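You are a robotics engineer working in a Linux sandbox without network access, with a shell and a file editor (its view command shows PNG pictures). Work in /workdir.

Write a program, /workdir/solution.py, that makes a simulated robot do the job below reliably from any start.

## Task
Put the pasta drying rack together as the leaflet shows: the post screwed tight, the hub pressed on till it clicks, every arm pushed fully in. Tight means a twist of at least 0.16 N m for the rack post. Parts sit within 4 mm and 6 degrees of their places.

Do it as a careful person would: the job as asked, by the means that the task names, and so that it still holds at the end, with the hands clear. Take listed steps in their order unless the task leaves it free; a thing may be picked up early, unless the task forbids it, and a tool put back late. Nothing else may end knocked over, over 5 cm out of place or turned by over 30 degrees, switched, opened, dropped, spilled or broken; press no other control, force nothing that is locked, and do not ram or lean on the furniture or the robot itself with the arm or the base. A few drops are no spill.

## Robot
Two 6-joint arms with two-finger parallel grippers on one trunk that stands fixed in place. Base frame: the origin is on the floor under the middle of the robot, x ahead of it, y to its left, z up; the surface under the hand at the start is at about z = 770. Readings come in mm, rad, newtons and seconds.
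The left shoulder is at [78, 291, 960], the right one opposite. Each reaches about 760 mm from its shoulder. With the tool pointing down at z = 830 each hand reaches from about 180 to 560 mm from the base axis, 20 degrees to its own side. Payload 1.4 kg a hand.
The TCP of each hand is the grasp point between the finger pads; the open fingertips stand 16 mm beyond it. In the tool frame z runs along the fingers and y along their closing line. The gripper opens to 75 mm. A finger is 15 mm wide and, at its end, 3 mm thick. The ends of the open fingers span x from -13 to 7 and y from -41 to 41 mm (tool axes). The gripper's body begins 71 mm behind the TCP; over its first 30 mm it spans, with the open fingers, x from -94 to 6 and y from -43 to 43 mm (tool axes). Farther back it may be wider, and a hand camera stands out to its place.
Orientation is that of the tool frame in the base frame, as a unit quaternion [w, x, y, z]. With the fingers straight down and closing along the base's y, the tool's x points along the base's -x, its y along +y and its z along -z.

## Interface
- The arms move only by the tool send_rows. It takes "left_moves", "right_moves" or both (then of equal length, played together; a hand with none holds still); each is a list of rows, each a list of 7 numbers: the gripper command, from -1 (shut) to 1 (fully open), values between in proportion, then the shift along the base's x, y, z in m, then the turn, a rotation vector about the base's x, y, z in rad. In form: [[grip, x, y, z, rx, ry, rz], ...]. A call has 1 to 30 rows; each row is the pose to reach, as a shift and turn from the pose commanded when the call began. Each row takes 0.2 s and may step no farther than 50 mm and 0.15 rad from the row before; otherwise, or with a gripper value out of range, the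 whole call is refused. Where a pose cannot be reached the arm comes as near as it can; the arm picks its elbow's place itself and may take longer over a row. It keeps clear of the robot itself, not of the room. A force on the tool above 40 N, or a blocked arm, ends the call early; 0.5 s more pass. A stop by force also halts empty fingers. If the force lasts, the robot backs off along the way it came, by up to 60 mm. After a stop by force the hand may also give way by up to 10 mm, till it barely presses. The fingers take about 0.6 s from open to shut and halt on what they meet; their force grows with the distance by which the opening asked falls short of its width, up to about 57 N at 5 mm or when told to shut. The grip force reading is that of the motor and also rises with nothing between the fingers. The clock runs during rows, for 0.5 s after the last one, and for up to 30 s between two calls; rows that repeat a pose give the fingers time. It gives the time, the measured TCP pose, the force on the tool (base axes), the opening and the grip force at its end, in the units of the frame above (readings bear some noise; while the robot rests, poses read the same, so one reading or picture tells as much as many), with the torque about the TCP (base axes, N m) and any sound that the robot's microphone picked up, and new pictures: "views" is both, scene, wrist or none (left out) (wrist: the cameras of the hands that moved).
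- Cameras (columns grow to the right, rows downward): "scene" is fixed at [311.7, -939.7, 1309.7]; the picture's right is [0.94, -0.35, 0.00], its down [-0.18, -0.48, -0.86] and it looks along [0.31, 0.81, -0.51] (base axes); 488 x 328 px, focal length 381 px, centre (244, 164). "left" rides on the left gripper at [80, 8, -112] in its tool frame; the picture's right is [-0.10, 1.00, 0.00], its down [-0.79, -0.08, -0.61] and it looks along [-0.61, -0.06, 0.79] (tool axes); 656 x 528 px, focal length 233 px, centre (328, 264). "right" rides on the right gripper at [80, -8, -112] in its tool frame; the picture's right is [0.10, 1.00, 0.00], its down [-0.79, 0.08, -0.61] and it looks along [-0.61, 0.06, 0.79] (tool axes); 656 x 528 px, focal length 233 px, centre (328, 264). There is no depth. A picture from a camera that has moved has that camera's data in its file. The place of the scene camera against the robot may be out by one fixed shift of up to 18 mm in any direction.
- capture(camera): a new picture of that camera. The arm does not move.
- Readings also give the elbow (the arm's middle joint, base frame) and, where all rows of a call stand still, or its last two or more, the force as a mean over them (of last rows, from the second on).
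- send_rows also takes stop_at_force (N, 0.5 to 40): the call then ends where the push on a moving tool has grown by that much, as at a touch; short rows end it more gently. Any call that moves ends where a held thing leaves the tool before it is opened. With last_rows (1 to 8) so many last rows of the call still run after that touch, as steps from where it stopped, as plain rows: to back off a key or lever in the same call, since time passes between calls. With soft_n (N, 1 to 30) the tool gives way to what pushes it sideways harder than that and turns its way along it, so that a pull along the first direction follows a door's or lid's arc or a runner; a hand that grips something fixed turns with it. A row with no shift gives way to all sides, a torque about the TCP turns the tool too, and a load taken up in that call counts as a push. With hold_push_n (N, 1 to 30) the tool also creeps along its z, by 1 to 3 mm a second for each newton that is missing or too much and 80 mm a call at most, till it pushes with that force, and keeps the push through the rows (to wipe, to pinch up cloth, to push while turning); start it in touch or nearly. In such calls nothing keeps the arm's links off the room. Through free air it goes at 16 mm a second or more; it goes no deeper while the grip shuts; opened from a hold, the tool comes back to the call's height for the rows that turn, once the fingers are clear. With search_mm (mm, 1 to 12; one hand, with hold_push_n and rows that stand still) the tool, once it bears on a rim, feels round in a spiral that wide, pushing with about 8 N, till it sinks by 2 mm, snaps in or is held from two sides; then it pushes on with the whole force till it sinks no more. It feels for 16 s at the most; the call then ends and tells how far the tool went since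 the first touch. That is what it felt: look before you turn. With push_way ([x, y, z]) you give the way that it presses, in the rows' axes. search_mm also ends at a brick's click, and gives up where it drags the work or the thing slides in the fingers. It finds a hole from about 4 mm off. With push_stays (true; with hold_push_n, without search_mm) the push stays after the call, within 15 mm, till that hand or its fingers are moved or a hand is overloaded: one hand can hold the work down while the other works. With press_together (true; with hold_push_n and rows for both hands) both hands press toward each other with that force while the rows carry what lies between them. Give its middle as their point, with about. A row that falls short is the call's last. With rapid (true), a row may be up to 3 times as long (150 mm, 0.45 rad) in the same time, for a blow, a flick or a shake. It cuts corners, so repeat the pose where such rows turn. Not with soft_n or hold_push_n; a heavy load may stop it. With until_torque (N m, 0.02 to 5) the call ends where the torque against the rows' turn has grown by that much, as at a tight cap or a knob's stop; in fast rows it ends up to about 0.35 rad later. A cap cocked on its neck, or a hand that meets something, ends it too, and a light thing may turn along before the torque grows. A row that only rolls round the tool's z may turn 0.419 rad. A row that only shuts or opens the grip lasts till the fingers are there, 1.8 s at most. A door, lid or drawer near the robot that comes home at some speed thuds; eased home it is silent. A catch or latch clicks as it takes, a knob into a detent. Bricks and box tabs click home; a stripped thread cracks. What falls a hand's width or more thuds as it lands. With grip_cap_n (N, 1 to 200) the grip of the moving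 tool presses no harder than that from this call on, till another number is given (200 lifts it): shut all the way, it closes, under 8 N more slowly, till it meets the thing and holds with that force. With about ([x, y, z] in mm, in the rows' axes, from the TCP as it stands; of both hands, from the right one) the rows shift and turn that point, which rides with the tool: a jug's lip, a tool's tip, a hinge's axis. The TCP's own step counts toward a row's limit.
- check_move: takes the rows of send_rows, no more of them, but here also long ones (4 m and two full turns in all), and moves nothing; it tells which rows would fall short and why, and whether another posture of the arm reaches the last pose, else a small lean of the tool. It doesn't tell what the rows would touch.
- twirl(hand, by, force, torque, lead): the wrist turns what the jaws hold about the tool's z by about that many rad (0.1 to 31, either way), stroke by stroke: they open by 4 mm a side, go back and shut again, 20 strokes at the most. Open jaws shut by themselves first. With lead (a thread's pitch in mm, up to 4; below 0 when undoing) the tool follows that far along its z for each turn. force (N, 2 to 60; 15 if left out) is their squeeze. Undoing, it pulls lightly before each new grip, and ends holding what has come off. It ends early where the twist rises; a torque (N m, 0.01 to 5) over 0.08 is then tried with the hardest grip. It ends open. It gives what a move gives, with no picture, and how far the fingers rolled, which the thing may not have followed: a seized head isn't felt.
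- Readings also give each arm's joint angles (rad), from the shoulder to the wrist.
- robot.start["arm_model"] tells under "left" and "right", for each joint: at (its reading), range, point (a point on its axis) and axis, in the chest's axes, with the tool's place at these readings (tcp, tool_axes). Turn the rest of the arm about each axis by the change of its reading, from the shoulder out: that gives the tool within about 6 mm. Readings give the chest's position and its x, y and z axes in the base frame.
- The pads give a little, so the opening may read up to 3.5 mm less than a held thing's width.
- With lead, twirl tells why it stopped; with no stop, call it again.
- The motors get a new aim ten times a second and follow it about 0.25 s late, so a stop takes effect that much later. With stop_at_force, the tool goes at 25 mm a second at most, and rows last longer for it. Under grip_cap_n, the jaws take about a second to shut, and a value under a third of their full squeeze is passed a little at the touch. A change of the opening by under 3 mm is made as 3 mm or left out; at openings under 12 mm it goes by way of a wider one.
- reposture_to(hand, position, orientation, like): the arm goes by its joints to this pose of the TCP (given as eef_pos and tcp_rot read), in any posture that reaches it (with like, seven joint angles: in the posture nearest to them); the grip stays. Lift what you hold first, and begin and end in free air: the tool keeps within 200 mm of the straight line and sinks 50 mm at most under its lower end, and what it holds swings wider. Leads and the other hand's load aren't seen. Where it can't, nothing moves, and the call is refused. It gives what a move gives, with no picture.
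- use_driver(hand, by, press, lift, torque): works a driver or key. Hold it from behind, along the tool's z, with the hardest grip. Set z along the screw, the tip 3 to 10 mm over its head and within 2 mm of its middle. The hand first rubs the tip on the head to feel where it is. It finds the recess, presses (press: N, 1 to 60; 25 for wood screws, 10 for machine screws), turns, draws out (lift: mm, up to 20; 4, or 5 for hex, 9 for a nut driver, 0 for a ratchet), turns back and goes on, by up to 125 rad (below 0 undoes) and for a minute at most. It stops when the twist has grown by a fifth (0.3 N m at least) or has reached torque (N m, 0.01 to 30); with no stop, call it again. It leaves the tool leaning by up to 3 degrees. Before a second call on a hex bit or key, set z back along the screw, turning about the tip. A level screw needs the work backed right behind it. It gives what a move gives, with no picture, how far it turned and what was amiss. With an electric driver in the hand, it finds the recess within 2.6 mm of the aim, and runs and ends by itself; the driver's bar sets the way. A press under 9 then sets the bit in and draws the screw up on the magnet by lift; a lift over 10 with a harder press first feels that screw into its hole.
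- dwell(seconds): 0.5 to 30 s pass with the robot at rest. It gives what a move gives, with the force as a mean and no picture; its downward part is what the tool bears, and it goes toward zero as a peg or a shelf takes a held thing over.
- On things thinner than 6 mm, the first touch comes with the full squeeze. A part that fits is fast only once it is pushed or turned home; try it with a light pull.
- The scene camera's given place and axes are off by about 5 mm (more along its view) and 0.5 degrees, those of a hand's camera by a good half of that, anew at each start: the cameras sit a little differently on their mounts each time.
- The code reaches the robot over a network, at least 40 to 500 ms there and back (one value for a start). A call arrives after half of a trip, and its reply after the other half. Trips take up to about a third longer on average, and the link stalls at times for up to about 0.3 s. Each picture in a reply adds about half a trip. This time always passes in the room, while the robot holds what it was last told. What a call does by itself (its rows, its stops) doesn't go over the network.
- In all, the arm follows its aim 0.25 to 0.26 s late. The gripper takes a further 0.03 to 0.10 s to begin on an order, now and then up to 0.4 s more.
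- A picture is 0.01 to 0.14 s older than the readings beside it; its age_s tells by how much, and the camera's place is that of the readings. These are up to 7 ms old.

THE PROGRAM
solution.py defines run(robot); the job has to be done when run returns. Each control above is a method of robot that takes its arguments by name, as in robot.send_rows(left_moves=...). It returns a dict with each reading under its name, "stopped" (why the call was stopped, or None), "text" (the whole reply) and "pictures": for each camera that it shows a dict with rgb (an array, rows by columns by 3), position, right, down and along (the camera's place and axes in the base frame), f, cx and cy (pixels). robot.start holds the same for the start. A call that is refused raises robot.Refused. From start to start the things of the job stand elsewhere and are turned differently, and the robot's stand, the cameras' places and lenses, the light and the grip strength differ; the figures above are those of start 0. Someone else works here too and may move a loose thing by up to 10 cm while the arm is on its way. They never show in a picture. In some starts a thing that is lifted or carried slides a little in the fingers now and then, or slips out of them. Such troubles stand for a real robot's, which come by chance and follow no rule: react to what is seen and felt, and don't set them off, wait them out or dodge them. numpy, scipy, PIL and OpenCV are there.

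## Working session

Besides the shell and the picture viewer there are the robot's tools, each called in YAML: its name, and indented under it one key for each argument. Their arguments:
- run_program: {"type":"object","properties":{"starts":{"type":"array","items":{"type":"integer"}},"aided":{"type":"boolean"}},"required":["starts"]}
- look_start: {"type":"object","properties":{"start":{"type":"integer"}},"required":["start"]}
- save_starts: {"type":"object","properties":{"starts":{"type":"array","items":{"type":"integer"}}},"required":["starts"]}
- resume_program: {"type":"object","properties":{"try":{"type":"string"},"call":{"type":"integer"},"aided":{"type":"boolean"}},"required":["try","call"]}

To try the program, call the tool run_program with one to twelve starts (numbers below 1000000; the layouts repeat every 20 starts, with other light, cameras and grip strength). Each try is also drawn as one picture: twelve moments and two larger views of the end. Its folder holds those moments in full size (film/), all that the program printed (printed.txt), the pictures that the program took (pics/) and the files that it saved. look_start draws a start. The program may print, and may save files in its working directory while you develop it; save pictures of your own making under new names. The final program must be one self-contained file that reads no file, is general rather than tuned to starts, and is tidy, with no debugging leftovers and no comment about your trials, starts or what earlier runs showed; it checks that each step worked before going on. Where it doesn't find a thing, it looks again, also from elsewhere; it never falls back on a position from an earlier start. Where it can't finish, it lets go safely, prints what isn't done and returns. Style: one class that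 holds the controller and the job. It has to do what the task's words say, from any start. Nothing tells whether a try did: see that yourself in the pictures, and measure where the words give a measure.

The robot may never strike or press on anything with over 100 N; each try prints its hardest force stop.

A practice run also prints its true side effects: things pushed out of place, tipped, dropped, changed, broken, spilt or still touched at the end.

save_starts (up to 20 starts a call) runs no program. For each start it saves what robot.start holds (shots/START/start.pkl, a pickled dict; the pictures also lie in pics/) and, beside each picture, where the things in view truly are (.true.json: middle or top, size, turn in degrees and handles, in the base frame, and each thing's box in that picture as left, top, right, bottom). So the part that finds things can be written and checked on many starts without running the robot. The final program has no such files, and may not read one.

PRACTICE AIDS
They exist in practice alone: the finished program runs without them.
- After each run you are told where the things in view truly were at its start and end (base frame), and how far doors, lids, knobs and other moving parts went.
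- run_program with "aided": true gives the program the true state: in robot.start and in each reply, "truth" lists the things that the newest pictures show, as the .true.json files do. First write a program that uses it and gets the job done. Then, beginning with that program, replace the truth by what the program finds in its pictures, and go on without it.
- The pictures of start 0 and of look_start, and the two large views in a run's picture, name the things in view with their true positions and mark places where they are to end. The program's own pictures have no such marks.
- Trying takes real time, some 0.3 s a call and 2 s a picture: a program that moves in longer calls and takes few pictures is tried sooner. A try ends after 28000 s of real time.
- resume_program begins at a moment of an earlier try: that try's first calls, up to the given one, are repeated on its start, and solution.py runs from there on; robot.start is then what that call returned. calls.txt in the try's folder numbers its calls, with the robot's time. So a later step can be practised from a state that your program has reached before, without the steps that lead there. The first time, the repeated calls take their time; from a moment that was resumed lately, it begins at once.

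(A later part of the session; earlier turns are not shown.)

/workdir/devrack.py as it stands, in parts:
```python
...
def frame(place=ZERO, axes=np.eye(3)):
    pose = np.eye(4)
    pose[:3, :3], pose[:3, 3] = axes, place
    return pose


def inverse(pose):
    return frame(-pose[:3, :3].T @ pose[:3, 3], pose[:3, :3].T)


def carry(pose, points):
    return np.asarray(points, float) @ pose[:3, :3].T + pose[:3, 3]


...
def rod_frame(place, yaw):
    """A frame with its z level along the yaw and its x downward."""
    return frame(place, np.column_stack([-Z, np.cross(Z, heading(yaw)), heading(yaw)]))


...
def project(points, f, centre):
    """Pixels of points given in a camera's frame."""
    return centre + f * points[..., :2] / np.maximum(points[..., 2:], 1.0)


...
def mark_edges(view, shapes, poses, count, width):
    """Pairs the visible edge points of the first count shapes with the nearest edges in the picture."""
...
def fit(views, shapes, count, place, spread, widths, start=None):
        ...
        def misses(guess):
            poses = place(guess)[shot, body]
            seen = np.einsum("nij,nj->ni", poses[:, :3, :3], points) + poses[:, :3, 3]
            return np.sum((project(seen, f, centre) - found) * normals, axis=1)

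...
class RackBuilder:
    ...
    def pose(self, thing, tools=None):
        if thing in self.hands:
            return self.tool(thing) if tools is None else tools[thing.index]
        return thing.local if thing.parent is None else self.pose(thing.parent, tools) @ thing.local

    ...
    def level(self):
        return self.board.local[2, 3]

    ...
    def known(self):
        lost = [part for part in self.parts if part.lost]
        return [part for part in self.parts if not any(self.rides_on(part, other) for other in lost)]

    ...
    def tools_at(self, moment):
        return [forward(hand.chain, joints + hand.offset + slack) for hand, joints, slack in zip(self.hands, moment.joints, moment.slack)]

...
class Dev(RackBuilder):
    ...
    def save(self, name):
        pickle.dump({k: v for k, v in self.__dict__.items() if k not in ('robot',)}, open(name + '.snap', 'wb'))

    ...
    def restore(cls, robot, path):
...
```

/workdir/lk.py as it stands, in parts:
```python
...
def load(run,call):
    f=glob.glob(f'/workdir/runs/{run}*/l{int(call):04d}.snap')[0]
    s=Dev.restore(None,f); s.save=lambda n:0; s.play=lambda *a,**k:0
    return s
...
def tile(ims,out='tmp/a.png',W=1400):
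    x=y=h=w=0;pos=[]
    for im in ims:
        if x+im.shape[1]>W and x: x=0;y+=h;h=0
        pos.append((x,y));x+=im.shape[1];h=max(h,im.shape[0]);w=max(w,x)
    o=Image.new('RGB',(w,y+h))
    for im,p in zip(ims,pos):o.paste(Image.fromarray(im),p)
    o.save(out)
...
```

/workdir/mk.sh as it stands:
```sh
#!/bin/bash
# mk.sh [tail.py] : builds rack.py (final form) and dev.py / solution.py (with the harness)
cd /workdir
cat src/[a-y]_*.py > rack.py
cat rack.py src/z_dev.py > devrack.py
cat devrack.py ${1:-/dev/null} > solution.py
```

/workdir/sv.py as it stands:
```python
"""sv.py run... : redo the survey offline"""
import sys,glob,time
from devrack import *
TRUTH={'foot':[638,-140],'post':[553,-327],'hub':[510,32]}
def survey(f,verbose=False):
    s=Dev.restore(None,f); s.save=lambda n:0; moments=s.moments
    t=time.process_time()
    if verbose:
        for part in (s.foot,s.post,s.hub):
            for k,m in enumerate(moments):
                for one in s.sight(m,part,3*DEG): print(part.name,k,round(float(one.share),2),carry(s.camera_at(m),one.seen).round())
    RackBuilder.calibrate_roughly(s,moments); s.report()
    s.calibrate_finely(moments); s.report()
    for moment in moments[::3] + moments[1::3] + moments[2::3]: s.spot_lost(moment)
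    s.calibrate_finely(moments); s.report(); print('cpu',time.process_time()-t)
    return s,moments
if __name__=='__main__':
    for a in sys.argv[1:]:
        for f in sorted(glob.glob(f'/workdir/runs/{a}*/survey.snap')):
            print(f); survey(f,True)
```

View /workdir/tmp/b.png

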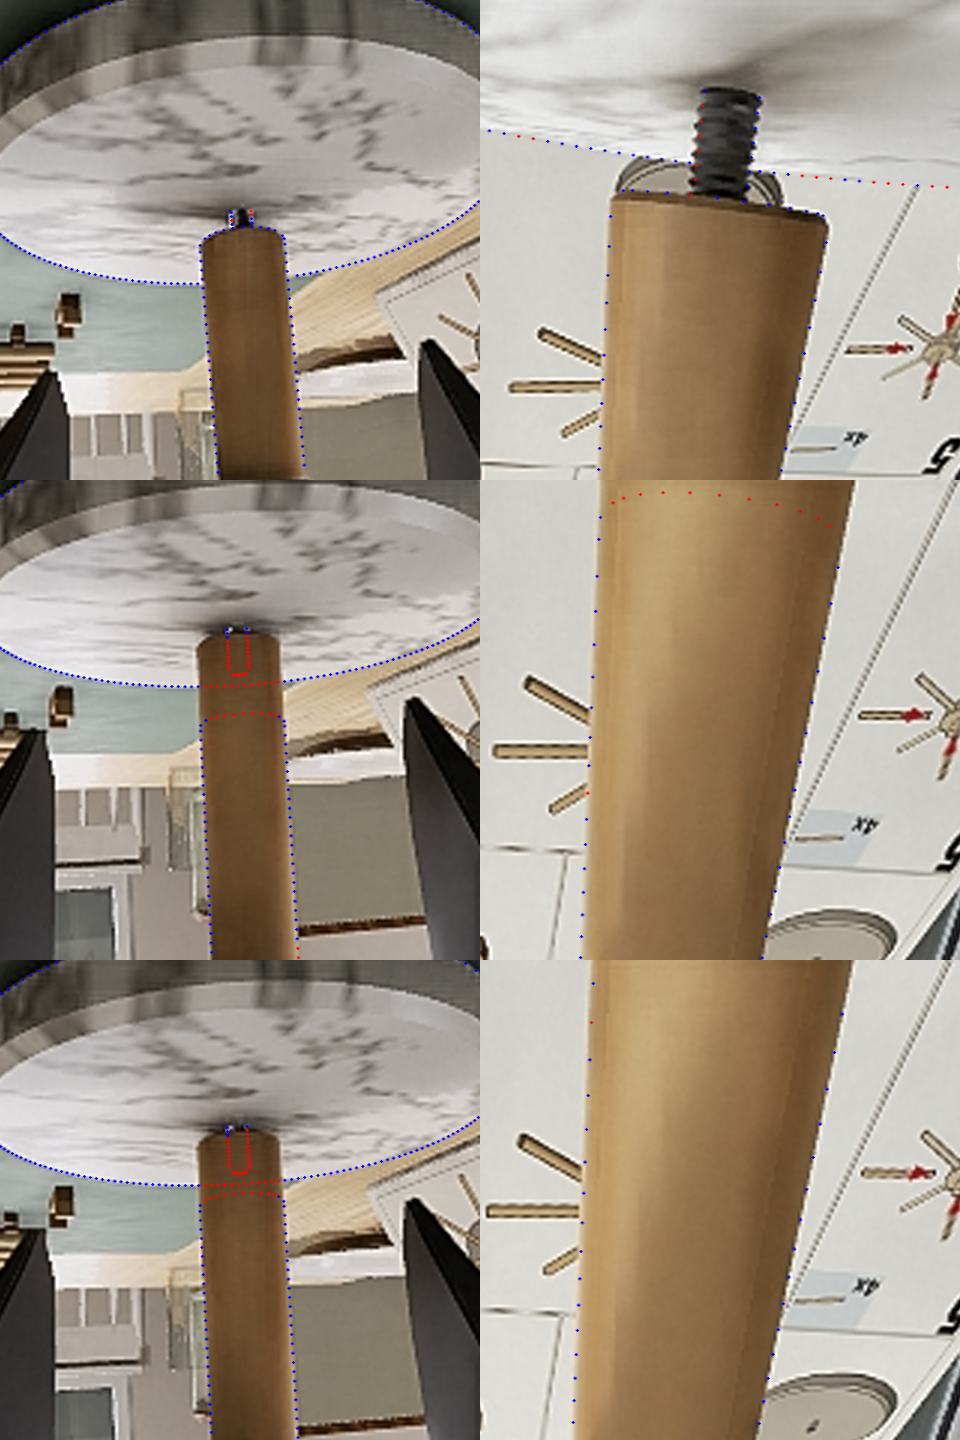

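```bash
cd /workdir && sed -n 28,72p runs/029_start1/calls.txt | cut -c1-200; ls runs/029_start1/film; python3 - <<'EOF'
from lk import *
for c in (25,28,31,39,47,55,62,67,70,78):
    s=load('029_start1',c); n=s.now
    print(c,n['t'],n['right_finger_gap'],n['right_grip_force'],n['right_wrist_force'],n['right_eef_pos'])
EOF
```

```text
28 77.6 s send_rows
29 81.5 s send_rows
30 84.8 s send_rows
31 85.9 s send_rows
32 89.7 s send_rows
33 91.0 s send_rows
34 92.3 s send_rows
35 93.7 s send_rows
36 95.0 s send_rows
37 96.8 s send_rows
38 100.1 s send_rows
39 101.2 s send_rows
40 104.9 s send_rows
41 106.2 s send_rows
42 107.4 s send_rows
43 108.6 s send_rows
44 109.9 s send_rows
45 111.8 s send_rows
46 115.0 s send_rows
47 116.1 s send_rows
48 120.0 s send_rows
49 121.3 s send_rows
50 122.6 s send_rows
51 123.9 s send_rows
52 125.1 s send_rows
53 127.0 s send_rows
54 130.2 s send_rows
55 131.3 s send_rows
56 135.2 s send_rows
57 136.5 s send_rows
58 137.8 s send_rows
59 139.1 s send_rows
60 140.3 s send_rows
61 141.7 s send_rows
62 142.8 s send_rows
63 148.7 s send_rows
64 154.5 s send_rows
65 159.5 s send_rows
66 164.8 s send_rows
67 165.8 s send_rows
68 169.7 s send_rows
69 173.0 s send_rows
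70 174.0 s send_rows
71 178.0 s send_rows
72 179.3 s send_rows
00_0s.png
01_20s.png
02_46s.png
03_71s.png
04_91s.png
05_112s.png
06_127s.png
07_154s.png
08_183s.png
09_216s.png
10_255s.png
11_299s.png
25 64.7 27.1 58.3 [5.2, -0.6, -1.6] [524.6, -325.9, 835.4]
28 77.6 27.1 58.6 [-0.8, 0.5, -1.0] [640.3, -138.2, 920.2]
31 85.9 27.1 59.1 [0.4, -0.9, 2.0] [639.8, -140.2, 898.3]
39 101.2 27.1 59.0 [0.8, -0.7, 1.7] [640.1, -139.8, 895.1]
47 116.1 27.1 58.2 [1.8, -0.2, 1.5] [639.7, -140.3, 897.0]
55 131.3 27.1 58.3 [0.5, 0.1, 1.9] [640.0, -138.9, 897.8]
62 142.8 27.1 57.9 [0.3, -0.1, -1.8] [640.9, -141.4, 892.5]
67 165.8 27.1 58.9 [-0.4, 0.0, -0.4] [640.8, -143.0, 927.9]
70 174.0 27.1 59.0 [-3.7, -1.0, 3.7] [640.3, -140.4, 926.7]
78 189.4 27.1 59.1 [-0.4, -1.0, 4.6] [640.9, -140.2, 926.8]
```

View /workdir/runs/029_start1/film.png

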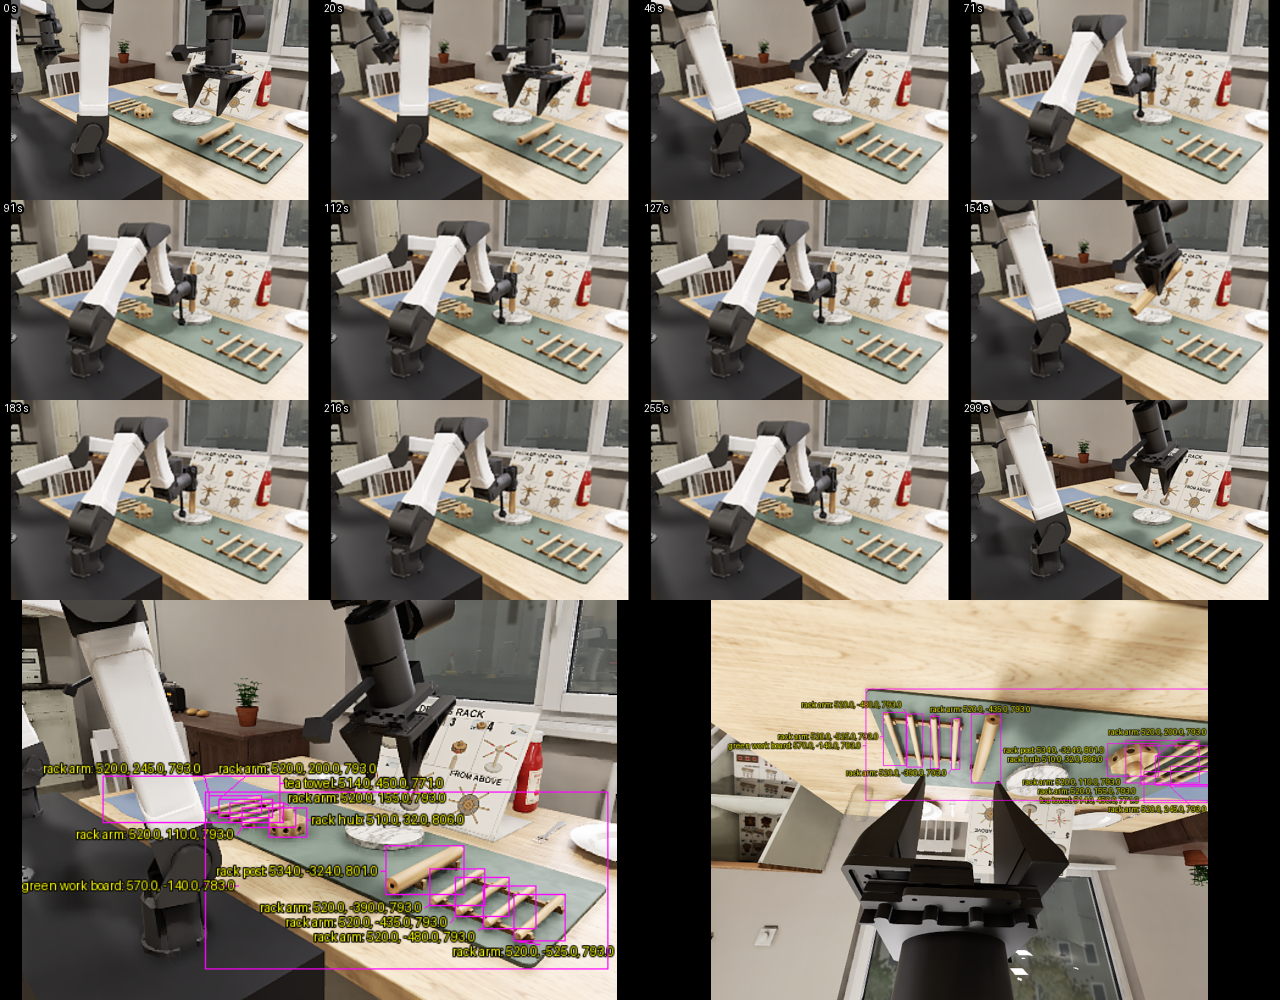

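```bash
cd /workdir && cat >> sv.py <<'EOF'
EOF
cat > svd.py <<'EOF'
from devrack import *
from lk import tile
import sys,glob
def overlay(s,m,parts,S=1,focus=None,rad=70):
    tools=s.tools_at(m); h,v=m.views[0]
    back=inverse(tools[h.index]@h.mount); allp=parts+[p for p in s.known() if p not in parts]
    poses=back@np.array([s.pose(p,tools) for p in allp]+tools)
    body,pts,found,n,clear,w=mark_edges(v,[p.kind.shape for p in allp]+m.grippers,poses,len(parts),2)
    uv=project(np.einsum('nij,nj->ni',poses[body,:3,:3],pts)+poses[body,:3,3],v.f,v.centre)
    ok=(np.abs(np.sum((uv-found)*n,1))<1)&(clear>.3)
    im=cv2.resize(np.clip(v.tones*128,0,255).astype(np.uint8),None,fx=S,fy=S,interpolation=cv2.INTER_CUBIC)
    for p,g in zip(uv,ok): cv2.circle(im,tuple(((p+0.5)*S*16-8).astype(int).tolist()),12,(0,0,255) if g else (255,0,0),-1,cv2.LINE_AA,4)
    if focus is not None:
        c=np.clip(project(carry(back,focus),v.f,v.centre),rad,v.size-rad); im=im[int((c[1]-rad)*S):int((c[1]+rad)*S),int((c[0]-rad)*S):int((c[0]+rad)*S)]
    return im
def put_truth(s):
    L=s.level()
    s.foot.local=frame(np.array([638,-140,0.]))
    s.post.local=rod_frame(np.array([553,-327,801.5-779.3]),0.0)@frame(-Z*107)
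    s.hub.local=frame(np.array([510,32,0.]))
    for a,y in zip(s.arms,(-526,-481,-436,-391,109,154,199,244)): a.local=rod_frame(np.array([520,y,793-779.3]),0.0)@frame(-Z*77.5)
    for p in s.parts:p.lost=False
if __name__=='__main__':
    s=Dev.restore(None,glob.glob(f'runs/{sys.argv[1]}*/survey.snap')[0]); ms=s.moments
    put_truth(s)
    tile([overlay(s,m,s.parts)[:300] for m in ms])
    for h in s.hands: print(h.mount[:3,3])
EOF
python3 svd.py 029_start3
```

```text
[  79.58    8.16 -108.5 ]
[  78.57  -10.   -110.58]
```

View /workdir/tmp/a.png

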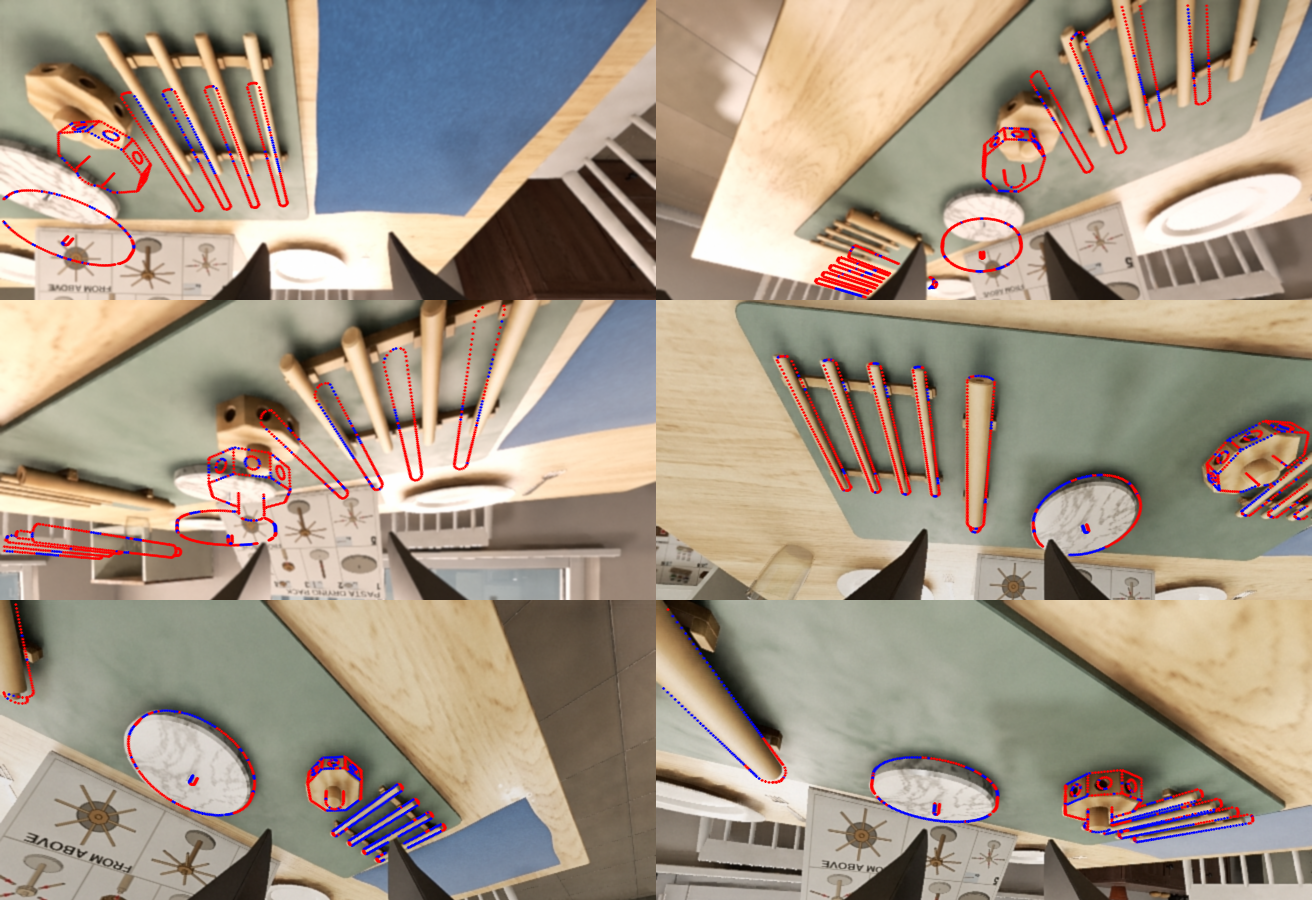

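```bash
cd /workdir && cat > tmp/t_survey.py <<'EOF'

def run(robot):
    s = Dev(robot)
    def stop(moments):
        s.moments = moments
        s.save('survey')
        raise StopIteration
    s.calibrate_roughly = stop
    s.save = lambda name: pickle.dump({k: v for k, v in s.__dict__.items() if k not in ('robot', 'save', 'calibrate_roughly')}, open(name + '.snap', 'wb'))
    try:
        s.survey()
    except StopIteration:
        pass
EOF
./mk.sh tmp/t_survey.py; python3 -c "import cv2; print(cv2.__version__, hasattr(cv2,'SIFT_create'))"
```

```text
4.12.0 True
```

run_program:
  starts: [2,8,10,11,14,15,16,17,18,19,20,21]

```text
start 2: the program ran to its end; ended at 33 s after 16 calls; force stops 0; side effects: none; picture: runs/030_start2/film.png
truly, at the start (base frame, mm): rack arm middle [520.0, 109.0, 793.0], turned -90.0 degrees; rack arm middle [520.0, -391.0, 793.0], turned -90.0 degrees; rack arm middle [520.0, 154.0, 793.0], turned -90.0 degrees; rack arm middle [520.0, -436.0, 793.0], turned -90.0 degrees; rack arm middle [520.0, 199.0, 793.0], turned -90.0 degrees; rack arm middle [520.0, -481.0, 793.0], turned -90.0 degrees; rack arm middle [520.0, 244.0, 793.0], turned -90.0 degrees; rack arm middle [520.0, -526.0, 793.0], turned -90.0 degrees; rack post middle [553.0, -327.0, 801.0], turned -90.0 degrees; rack hub middle [510.0, 32.0, 806.0], turned -90.0 degrees; tea towel middle [514.0, 450.0, 771.0], its own corners [[719.0, 292.0, 771.0], [721.0, 593.0, 771.0], [318.0, 602.0, 771.0], [316.0, 300.0, 771.0]], 100% lying open
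truly, at the end (base frame, mm): rack arm middle [520.0, 109.0, 793.0], turned -90.0 degrees; rack arm middle [520.0, -391.0, 793.0], turned -90.0 degrees; rack arm middle [520.0, 154.0, 793.0], turned -90.0 degrees; rack arm middle [520.0, -436.0, 793.0], turned -90.0 degrees; rack arm middle [520.0, 199.0, 793.0], turned -90.0 degrees; rack arm middle [520.0, -481.0, 793.0], turned -90.0 degrees; rack arm middle [520.0, 244.0, 793.0], turned -90.0 degrees; rack arm middle [520.0, -526.0, 793.0], turned -90.0 degrees; rack post middle [553.0, -327.0, 801.0], turned -90.0 degrees; rack hub middle [510.0, 32.0, 806.0], turned -90.0 degrees; tea towel middle [514.0, 450.0, 771.0], its own corners [[719.0, 292.0, 771.0], [721.0, 593.0, 771.0], [318.0, 602.0, 771.0], [316.0, 300.0, 771.0]], 100% lying open; green work board middle [570.0, -140.0, 783.0], turned -90.0 degrees; pasta rack foot middle [638.0, -140.0, 796.0], turned -90.0 degrees

start 8: the program ran to its end; ended at 39 s after 16 calls; force stops 0; side effects: none; picture: runs/030_start8/film.png
truly, at the start (base frame, mm): rack arm middle [520.0, 109.0, 793.0], turned -90.0 degrees; rack arm middle [520.0, -391.0, 793.0], turned -90.0 degrees; rack arm middle [520.0, 154.0, 793.0], turned -90.0 degrees; rack arm middle [520.0, -436.0, 793.0], turned -90.0 degrees; rack arm middle [520.0, 199.0, 793.0], turned -90.0 degrees; rack arm middle [520.0, -481.0, 793.0], turned -90.0 degrees; rack arm middle [520.0, 244.0, 793.0], turned -90.0 degrees; rack arm middle [520.0, -526.0, 793.0], turned -90.0 degrees; rack post middle [553.0, -327.0, 801.0], turned -90.0 degrees; rack hub middle [510.0, 32.0, 806.0], turned -90.0 degrees; tea towel middle [514.0, 450.0, 771.0], its own corners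 [[719.0, 292.0, 771.0], [722.0, 593.0, 771.0], [319.0, 602.0, 771.0], [316.0, 300.0, 771.0]], 100% lying open
truly, at the end (base frame, mm): rack arm middle [520.0, 109.0, 793.0], turned -90.0 degrees; rack arm middle [520.0, -391.0, 793.0], turned -90.0 degrees; rack arm middle [520.0, 154.0, 793.0], turned -90.0 degrees; rack arm middle [520.0, -436.0, 793.0], turned -90.0 degrees; rack arm middle [520.0, 199.0, 793.0], turned -90.0 degrees; rack arm middle [520.0, -481.0, 793.0], turned -90.0 degrees; rack arm middle [520.0, 244.0, 793.0], turned -90.0 degrees; rack arm middle [520.0, -526.0, 793.0], turned -90.0 degrees; rack post middle [553.0, -327.0, 801.0], turned -90.0 degrees; rack hub middle [510.0, 32.0, 806.0], turned -90.0 degrees; tea towel middle [514.0, 450.0, 771.0], its own corners [[719.0, 292.0, 771.0], [722.0, 593.0, 771.0], [319.0, 602.0, 771.0], [316.0, 300.0, 771.0]], 100% lying open; green work board middle [570.0, -140.0, 783.0], turned -90.0 degrees; pasta rack foot middle [638.0, -140.0, 796.0], turned -90.0 degrees

start 10: the program ran to its end; ended at 35 s after 16 calls; force stops 0; side effects: none; picture: runs/030_start10/film.png
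truly, at the start (base frame, mm): rack arm middle [520.0, 109.0, 793.0], turned -90.0 degrees; rack arm middle [520.0, -391.0, 793.0], turned -90.0 degrees; rack arm middle [520.0, 154.0, 793.0], turned -90.0 degrees; rack arm middle [520.0, -436.0, 793.0], turned -90.0 degrees; rack arm middle [520.0, 199.0, 793.0], turned -90.0 degrees; rack arm middle [520.0, -481.0, 793.0], turned -90.0 degrees; rack arm middle [520.0, 244.0, 793.0], turned -90.0 degrees; rack arm middle [520.0, -526.0, 793.0], turned -90.0 degrees; rack post middle [553.0, -327.0, 801.0], turned -90.0 degrees; rack hub middle [510.0, 32.0, 806.0], turned -90.0 degrees; tea towel middle [514.0, 450.0, 771.0], its own corners [[719.0, 292.0, 771.0], [721.0, 593.0, 771.0], [318.0, 602.0, 771.0], [316.0, 300.0, 771.0]], 100% lying open
truly, at the end (base frame, mm): rack arm middle [520.0, 109.0, 793.0], turned -90.0 degrees; rack arm middle [520.0, -391.0, 793.0], turned -90.0 degrees; rack arm middle [520.0, 154.0, 793.0], turned -90.0 degrees; rack arm middle [520.0, -436.0, 793.0], turned -90.0 degrees; rack arm middle [520.0, 199.0, 793.0], turned -90.0 degrees; rack arm middle [520.0, -481.0, 793.0], turned -90.0 degrees; rack arm middle [520.0, 244.0, 793.0], turned -90.0 degrees; rack arm middle [520.0, -526.0, 793.0], turned -90.0 degrees; rack post middle [553.0, -327.0, 801.0], turned -90.0 degrees; rack hub middle [510.0, 32.0, 806.0], turned -90.0 degrees; tea towel middle [514.0, 450.0, 771.0], its own corners [[719.0, 292.0, 771.0], [721.0, 593.0, 771.0], [318.0, 602.0, 771.0], [316.0, 300.0, 771.0]], 100% lying open; green work board middle [570.0, -140.0, 783.0], turned -90.0 degrees; pasta rack foot middle [638.0, -140.0, 796.0], turned -90.0 degrees

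start 11: the program ran to its end; ended at 36 s after 16 calls; force stops 0; side effects: none; picture: runs/030_start11/film.png
truly, at the start (base frame, mm): rack arm middle [520.0, 109.0, 793.0], turned -90.0 degrees; rack arm middle [520.0, -391.0, 793.0], turned -90.0 degrees; rack arm middle [520.0, 154.0, 793.0], turned -90.0 degrees; rack arm middle [520.0, -436.0, 793.0], turned -90.0 degrees; rack arm middle [520.0, 199.0, 793.0], turned -90.0 degrees; rack arm middle [520.0, -481.0, 793.0], turned -90.0 degrees; rack arm middle [520.0, 244.0, 793.0], turned -90.0 degrees; rack arm middle [520.0, -526.0, 793.0], turned -90.0 degrees; rack post middle [553.0, -327.0, 801.0], turned -90.0 degrees; rack hub middle [510.0, 32.0, 806.0], turned -90.0 degrees; tea towel middle [514.0, 450.0, 771.0], its own corners [[719.0, 292.0, 771.0], [722.0, 593.0, 771.0], [319.0, 602.0, 771.0], [316.0, 300.0, 771.0]], 100% lying open
truly, at the end (base frame, mm): rack arm middle [520.0, 109.0, 793.0], turned -90.0 degrees; rack arm middle [520.0, -391.0, 793.0], turned -90.0 degrees; rack arm middle [520.0, 154.0, 793.0], turned -90.0 degrees; rack arm middle [520.0, -436.0, 793.0], turned -90.0 degrees; rack arm middle [520.0, 199.0, 793.0], turned -90.0 degrees; rack arm middle [520.0, -481.0, 793.0], turned -90.0 degrees; rack arm middle [520.0, 244.0, 793.0], turned -90.0 degrees; rack arm middle [520.0, -526.0, 793.0], turned -90.0 degrees; rack post middle [553.0, -327.0, 801.0], turned -90.0 degrees; rack hub middle [510.0, 32.0, 806.0], turned -90.0 degrees; tea towel middle [514.0, 450.0, 771.0], its own corners [[719.0, 292.0, 771.0], [722.0, 593.0, 771.0], [319.0, 602.0, 771.0], [316.0, 300.0, 771.0]], 100% lying open; green work board middle [570.0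, -140.0, 783.0], turned -90.0 degrees; pasta rack foot middle [638.0, -140.0, 796.0], turned -90.0 degrees

start 14: the program ran to its end; ended at 36 s after 16 calls; force stops 0; side effects: none; picture: runs/030_start14/film.png
truly, at the start (base frame, mm): rack arm middle [520.0, 109.0, 793.0], turned -90.0 degrees; rack arm middle [520.0, -391.0, 793.0], turned -90.0 degrees; rack arm middle [520.0, 154.0, 793.0], turned -90.0 degrees; rack arm middle [520.0, -436.0, 793.0], turned -90.0 degrees; rack arm middle [520.0, 199.0, 793.0], turned -90.0 degrees; rack arm middle [520.0, -481.0, 793.0], turned -90.0 degrees; rack arm middle [520.0, 244.0, 793.0], turned -90.0 degrees; rack arm middle [520.0, -526.0, 793.0], turned -90.0 degrees; rack post middle [553.0, -327.0, 801.0], turned -90.0 degrees; rack hub middle [510.0, 32.0, 806.0], turned -90.0 degrees; tea towel middle [514.0, 450.0, 771.0], its own corners [[719.0, 292.0, 771.0], [722.0, 593.0, 771.0], [319.0, 602.0, 771.0], [316.0, 300.0, 771.0]], 100% lying open
truly, at the end (base frame, mm): rack arm middle [520.0, 109.0, 793.0], turned -90.0 degrees; rack arm middle [520.0, -391.0, 793.0], turned -90.0 degrees; rack arm middle [520.0, 154.0, 793.0], turned -90.0 degrees; rack arm middle [520.0, -436.0, 793.0], turned -90.0 degrees; rack arm middle [520.0, 199.0, 793.0], turned -90.0 degrees; rack arm middle [520.0, -481.0, 793.0], turned -90.0 degrees; rack arm middle [520.0, 244.0, 793.0], turned -90.0 degrees; rack arm middle [520.0, -526.0, 793.0], turned -90.0 degrees; rack post middle [553.0, -327.0, 801.0], turned -90.0 degrees; rack hub middle [510.0, 32.0, 806.0], turned -90.0 degrees; tea towel middle [514.0, 450.0, 771.0], its own corners [[719.0, 292.0, 771.0], [722.0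, 593.0, 771.0], [319.0, 602.0, 771.0], [316.0, 300.0, 771.0]], 100% lying open; green work board middle [570.0, -140.0, 783.0], turned -90.0 degrees; pasta rack foot middle [638.0, -140.0, 796.0], turned -90.0 degrees

start 15: the program ran to its end; ended at 33 s after 16 calls; force stops 0; side effects: none; picture: runs/030_start15/film.png
truly, at the start (base frame, mm): rack arm middle [520.0, 109.0, 793.0], turned -90.0 degrees; rack arm middle [520.0, -391.0, 793.0], turned -90.0 degrees; rack arm middle [520.0, 154.0, 793.0], turned -90.0 degrees; rack arm middle [520.0, -436.0, 793.0], turned -90.0 degrees; rack arm middle [520.0, 199.0, 793.0], turned -90.0 degrees; rack arm middle [520.0, -481.0, 793.0], turned -90.0 degrees; rack arm middle [520.0, 244.0, 793.0], turned -90.0 degrees; rack arm middle [520.0, -526.0, 793.0], turned -90.0 degrees; rack post middle [553.0, -327.0, 801.0], turned -90.0 degrees; rack hub middle [510.0, 32.0, 806.0], turned -90.0 degrees; tea towel middle [514.0, 450.0, 771.0], its own corners [[719.0, 292.0, 771.0], [721.0, 593.0, 771.0], [318.0, 602.0, 771.0], [316.0, 300.0, 771.0]], 100% lying open
truly, at the end (base frame, mm): rack arm middle [520.0, 109.0, 793.0], turned -90.0 degrees; rack arm middle [520.0, -391.0, 793.0], turned -90.0 degrees; rack arm middle [520.0, 154.0, 793.0], turned -90.0 degrees; rack arm middle [520.0, -436.0, 793.0], turned -90.0 degrees; rack arm middle [520.0, 199.0, 793.0], turned -90.0 degrees; rack arm middle [520.0, -481.0, 793.0], turned -90.0 degrees; rack arm middle [520.0, 244.0, 793.0], turned -90.0 degrees; rack arm middle [520.0, -526.0, 793.0], turned -90.0 degrees; rack post middle [553.0, -327.0, 801.0], turned -90.0 degrees; rack hub middle [510.0, 32.0, 806.0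], turned -90.0 degrees; tea towel middle [514.0, 450.0, 771.0], its own corners [[719.0, 292.0, 771.0], [721.0, 593.0, 771.0], [318.0, 602.0, 771.0], [316.0, 300.0, 771.0]], 100% lying open; green work board middle [570.0, -140.0, 783.0], turned -90.0 degrees; pasta rack foot middle [638.0, -140.0, 796.0], turned -90.0 degrees

start 16: the program ran to its end; ended at 32 s after 16 calls; force stops 0; side effects: none; picture: runs/030_start16/film.png
truly, at the start (base frame, mm): rack arm middle [520.0, 109.0, 793.0], turned -90.0 degrees; rack arm middle [520.0, -391.0, 793.0], turned -90.0 degrees; rack arm middle [520.0, 154.0, 793.0], turned -90.0 degrees; rack arm middle [520.0, -436.0, 793.0], turned -90.0 degrees; rack arm middle [520.0, 199.0, 793.0], turned -90.0 degrees; rack arm middle [520.0, -481.0, 793.0], turned -90.0 degrees; rack arm middle [520.0, 244.0, 793.0], turned -90.0 degrees; rack arm middle [520.0, -526.0, 793.0], turned -90.0 degrees; rack post middle [553.0, -327.0, 801.0], turned -90.0 degrees; rack hub middle [510.0, 32.0, 806.0], turned -90.0 degrees; tea towel middle [514.0, 450.0, 771.0], its own corners [[719.0, 292.0, 771.0], [721.0, 593.0, 771.0], [318.0, 602.0, 771.0], [316.0, 300.0, 771.0]], 100% lying open
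truly, at the end (base frame, mm): rack arm middle [520.0, 109.0, 793.0], turned -90.0 degrees; rack arm middle [520.0, -391.0, 793.0], turned -90.0 degrees; rack arm middle [520.0, 154.0, 793.0], turned -90.0 degrees; rack arm middle [520.0, -436.0, 793.0], turned -90.0 degrees; rack arm middle [520.0, 199.0, 793.0], turned -90.0 degrees; rack arm middle [520.0, -481.0, 793.0], turned -90.0 degrees; rack arm middle [520.0, 244.0, 793.0], turned -90.0 degrees; rack arm middle [520.0, -526.0, 793.0], turned -90.0 degrees; rack post middle [553.0, -327.0, 801.0], turned -90.0 degrees; rack hub middle [510.0, 32.0, 806.0], turned -90.0 degrees; tea towel middle [514.0, 450.0, 771.0], its own corners [[719.0, 292.0, 771.0], [721.0, 593.0, 771.0], [318.0, 602.0, 771.0], [316.0, 300.0, 771.0]], 100% lying open; green work board middle [570.0, -140.0, 783.0], turned -90.0 degrees

start 17: the program ran to its end; ended at 34 s after 16 calls; force stops 0; side effects: none; picture: runs/030_start17/film.png
truly, at the start (base frame, mm): rack arm middle [520.0, 109.0, 793.0], turned -90.0 degrees; rack arm middle [520.0, -391.0, 793.0], turned -90.0 degrees; rack arm middle [520.0, 154.0, 793.0], turned -90.0 degrees; rack arm middle [520.0, -436.0, 793.0], turned -90.0 degrees; rack arm middle [520.0, 199.0, 793.0], turned -90.0 degrees; rack arm middle [520.0, -481.0, 793.0], turned -90.0 degrees; rack arm middle [520.0, 244.0, 793.0], turned -90.0 degrees; rack arm middle [520.0, -526.0, 793.0], turned -90.0 degrees; rack post middle [553.0, -327.0, 801.0], turned -90.0 degrees; rack hub middle [510.0, 32.0, 806.0], turned -90.0 degrees; tea towel middle [514.0, 450.0, 771.0], its own corners [[719.0, 292.0, 771.0], [721.0, 593.0, 771.0], [318.0, 602.0, 771.0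], [316.0, 300.0, 771.0]], 100% lying open
truly, at the end (base frame, mm): rack arm middle [520.0, 109.0, 793.0], turned -90.0 degrees; rack arm middle [520.0, -391.0, 793.0], turned -90.0 degrees; rack arm middle [520.0, 154.0, 793.0], turned -90.0 degrees; rack arm middle [520.0, -436.0, 793.0], turned -90.0 degrees; rack arm middle [520.0, 199.0, 793.0], turned -90.0 degrees; rack arm middle [520.0, -481.0, 793.0], turned -90.0 degrees; rack arm middle [520.0, 244.0, 793.0], turned -90.0 degrees; rack arm middle [520.0, -526.0, 793.0], turned -90.0 degrees; rack post middle [553.0, -327.0, 801.0], turned -90.0 degrees; rack hub middle [510.0, 32.0, 806.0], turned -90.0 degrees; tea towel middle [514.0, 450.0, 771.0], its own corners [[719.0, 292.0, 771.0], [721.0, 593.0, 771.0], [318.0, 602.0, 771.0], [316.0, 300.0, 771.0]], 100% lying open; green work board middle [570.0, -140.0, 783.0], turned -90.0 degrees

start 18: the program ran to its end; ended at 37 s after 16 calls; force stops 0; side effects: none; picture: runs/030_start18/film.png
truly, at the start (base frame, mm): rack arm middle [520.0, 109.0, 793.0], turned -90.0 degrees; rack arm middle [520.0, -391.0, 793.0], turned -90.0 degrees; rack arm middle [520.0, 154.0, 793.0], turned -90.0 degrees; rack arm middle [520.0, -436.0, 793.0], turned -90.0 degrees; rack arm middle [520.0, 199.0, 793.0], turned -90.0 degrees; rack arm middle [520.0, -481.0, 793.0], turned -90.0 degrees; rack arm middle [520.0, 244.0, 793.0], turned -90.0 degrees; rack arm middle [520.0, -526.0, 793.0], turned -90.0 degrees; rack post middle [553.0, -327.0, 801.0], turned -90.0 degrees; rack hub middle [510.0, 32.0, 806.0], turned -90.0 degrees; tea towel middle [514.0, 450.0, 771.0], its own corners [[719.0, 292.0, 771.0],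 [721.0, 593.0, 771.0], [318.0, 602.0, 771.0], [316.0, 300.0, 771.0]], 100% lying open
truly, at the end (base frame, mm): rack arm middle [520.0, 109.0, 793.0], turned -90.0 degrees; rack arm middle [520.0, -391.0, 793.0], turned -90.0 degrees; rack arm middle [520.0, 154.0, 793.0], turned -90.0 degrees; rack arm middle [520.0, -436.0, 793.0], turned -90.0 degrees; rack arm middle [520.0, 199.0, 793.0], turned -90.0 degrees; rack arm middle [520.0, -481.0, 793.0], turned -90.0 degrees; rack arm middle [520.0, 244.0, 793.0], turned -90.0 degrees; rack arm middle [520.0, -526.0, 793.0], turned -90.0 degrees; rack post middle [553.0, -327.0, 801.0], turned -90.0 degrees; rack hub middle [510.0, 32.0, 806.0], turned -90.0 degrees; tea towel middle [514.0, 450.0, 771.0], its own corners [[719.0, 292.0, 771.0], [721.0, 593.0, 771.0], [318.0, 602.0, 771.0], [316.0, 300.0, 771.0]], 100% lying open; green work board middle [570.0, -140.0, 783.0], turned -90.0 degrees

start 19: the program ran to its end; ended at 34 s after 16 calls; force stops 0; side effects: none; picture: runs/030_start19/film.png
truly, at the start (base frame, mm): rack arm middle [520.0, 109.0, 793.0], turned -90.0 degrees; rack arm middle [520.0, -391.0, 793.0], turned -90.0 degrees; rack arm middle [520.0, 154.0, 793.0], turned -90.0 degrees; rack arm middle [520.0, -436.0, 793.0], turned -90.0 degrees; rack arm middle [520.0, 199.0, 793.0], turned -90.0 degrees; rack arm middle [520.0, -481.0, 793.0], turned -90.0 degrees; rack arm middle [520.0, 244.0, 793.0], turned -90.0 degrees; rack arm middle [520.0, -526.0, 793.0], turned -90.0 degrees; rack post middle [553.0, -327.0, 801.0], turned -90.0 degrees; rack hub middle [510.0, 32.0, 806.0], turned -90.0 degrees; tea towel middle [514.0, 450.0, 771.0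], its own corners [[719.0, 292.0, 771.0], [721.0, 593.0, 771.0], [318.0, 602.0, 771.0], [316.0, 300.0, 771.0]], 100% lying open
truly, at the end (base frame, mm): rack arm middle [520.0, 109.0, 793.0], turned -90.0 degrees; rack arm middle [520.0, -391.0, 793.0], turned -90.0 degrees; rack arm middle [520.0, 154.0, 793.0], turned -90.0 degrees; rack arm middle [520.0, -436.0, 793.0], turned -90.0 degrees; rack arm middle [520.0, 199.0, 793.0], turned -90.0 degrees; rack arm middle [520.0, -481.0, 793.0], turned -90.0 degrees; rack arm middle [520.0, 244.0, 793.0], turned -90.0 degrees; rack arm middle [520.0, -526.0, 793.0], turned -90.0 degrees; rack post middle [553.0, -327.0, 801.0], turned -90.0 degrees; rack hub middle [510.0, 32.0, 806.0], turned -90.0 degrees; tea towel middle [514.0, 450.0, 771.0], its own corners [[719.0, 292.0, 771.0], [721.0, 593.0, 771.0], [318.0, 602.0, 771.0], [316.0, 300.0, 771.0]], 100% lying open; green work board middle [570.0, -140.0, 783.0], turned -90.0 degrees

start 20: the program ran to its end; ended at 38 s after 16 calls; force stops 0; side effects: none; picture: runs/030_start20/film.png
truly, at the start (base frame, mm): rack arm middle [520.0, 109.0, 793.0], turned -90.0 degrees; rack arm middle [520.0, -391.0, 793.0], turned -90.0 degrees; rack arm middle [520.0, 154.0, 793.0], turned -90.0 degrees; rack arm middle [520.0, -436.0, 793.0], turned -90.0 degrees; rack arm middle [520.0, 199.0, 793.0], turned -90.0 degrees; rack arm middle [520.0, -481.0, 793.0], turned -90.0 degrees; rack arm middle [520.0, 244.0, 793.0], turned -90.0 degrees; rack arm middle [520.0, -526.0, 793.0], turned -90.0 degrees; rack post middle [553.0, -327.0, 801.0], turned -90.0 degrees; rack hub middle [510.0, 32.0, 806.0], turned -90.0 degrees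; tea towel middle [514.0, 450.0, 771.0], its own corners [[719.0, 292.0, 771.0], [722.0, 593.0, 771.0], [319.0, 602.0, 771.0], [316.0, 300.0, 771.0]], 100% lying open
truly, at the end (base frame, mm): rack arm middle [520.0, 109.0, 793.0], turned -90.0 degrees; rack arm middle [520.0, -391.0, 793.0], turned -90.0 degrees; rack arm middle [520.0, 154.0, 793.0], turned -90.0 degrees; rack arm middle [520.0, -436.0, 793.0], turned -90.0 degrees; rack arm middle [520.0, 199.0, 793.0], turned -90.0 degrees; rack arm middle [520.0, -481.0, 793.0], turned -90.0 degrees; rack arm middle [520.0, 244.0, 793.0], turned -90.0 degrees; rack arm middle [520.0, -526.0, 793.0], turned -90.0 degrees; rack post middle [553.0, -327.0, 801.0], turned -90.0 degrees; rack hub middle [510.0, 32.0, 806.0], turned -90.0 degrees; tea towel middle [514.0, 450.0, 771.0], its own corners [[719.0, 292.0, 771.0], [722.0, 593.0, 771.0], [319.0, 602.0, 771.0], [316.0, 300.0, 771.0]], 100% lying open; green work board middle [570.0, -140.0, 783.0], turned -90.0 degrees

start 21: the program ran to its end; ended at 38 s after 16 calls; force stops 0; side effects: none; picture: runs/030_start21/film.png
truly, at the start (base frame, mm): rack arm middle [520.0, 109.0, 793.0], turned -90.0 degrees; rack arm middle [520.0, -391.0, 793.0], turned -90.0 degrees; rack arm middle [520.0, 154.0, 793.0], turned -90.0 degrees; rack arm middle [520.0, -436.0, 793.0], turned -90.0 degrees; rack arm middle [520.0, 199.0, 793.0], turned -90.0 degrees; rack arm middle [520.0, -481.0, 793.0], turned -90.0 degrees; rack arm middle [520.0, 244.0, 793.0], turned -90.0 degrees; rack arm middle [520.0, -526.0, 793.0], turned -90.0 degrees; rack post middle [553.0, -327.0, 801.0], turned -90.0 degrees; rack hub middle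 [510.0, 32.0, 806.0], turned -90.0 degrees; tea towel middle [514.0, 450.0, 771.0], its own corners [[719.0, 292.0, 771.0], [721.0, 593.0, 771.0], [318.0, 602.0, 771.0], [316.0, 300.0, 771.0]], 100% lying open
truly, at the end (base frame, mm): rack arm middle [520.0, 109.0, 793.0], turned -90.0 degrees; rack arm middle [520.0, -391.0, 793.0], turned -90.0 degrees; rack arm middle [520.0, 154.0, 793.0], turned -90.0 degrees; rack arm middle [520.0, -436.0, 793.0], turned -90.0 degrees; rack arm middle [520.0, 199.0, 793.0], turned -90.0 degrees; rack arm middle [520.0, -481.0, 793.0], turned -90.0 degrees; rack arm middle [520.0, 244.0, 793.0], turned -90.0 degrees; rack arm middle [520.0, -526.0, 793.0], turned -90.0 degrees; rack post middle [553.0, -327.0, 801.0], turned -90.0 degrees; rack hub middle [510.0, 32.0, 806.0], turned -90.0 degrees; tea towel middle [514.0, 450.0, 771.0], its own corners [[719.0, 292.0, 771.0], [721.0, 593.0, 771.0], [318.0, 602.0, 771.0], [316.0, 300.0, 771.0]], 100% lying open; green work board middle [570.0, -140.0, 783.0], turned -90.0 degrees
```

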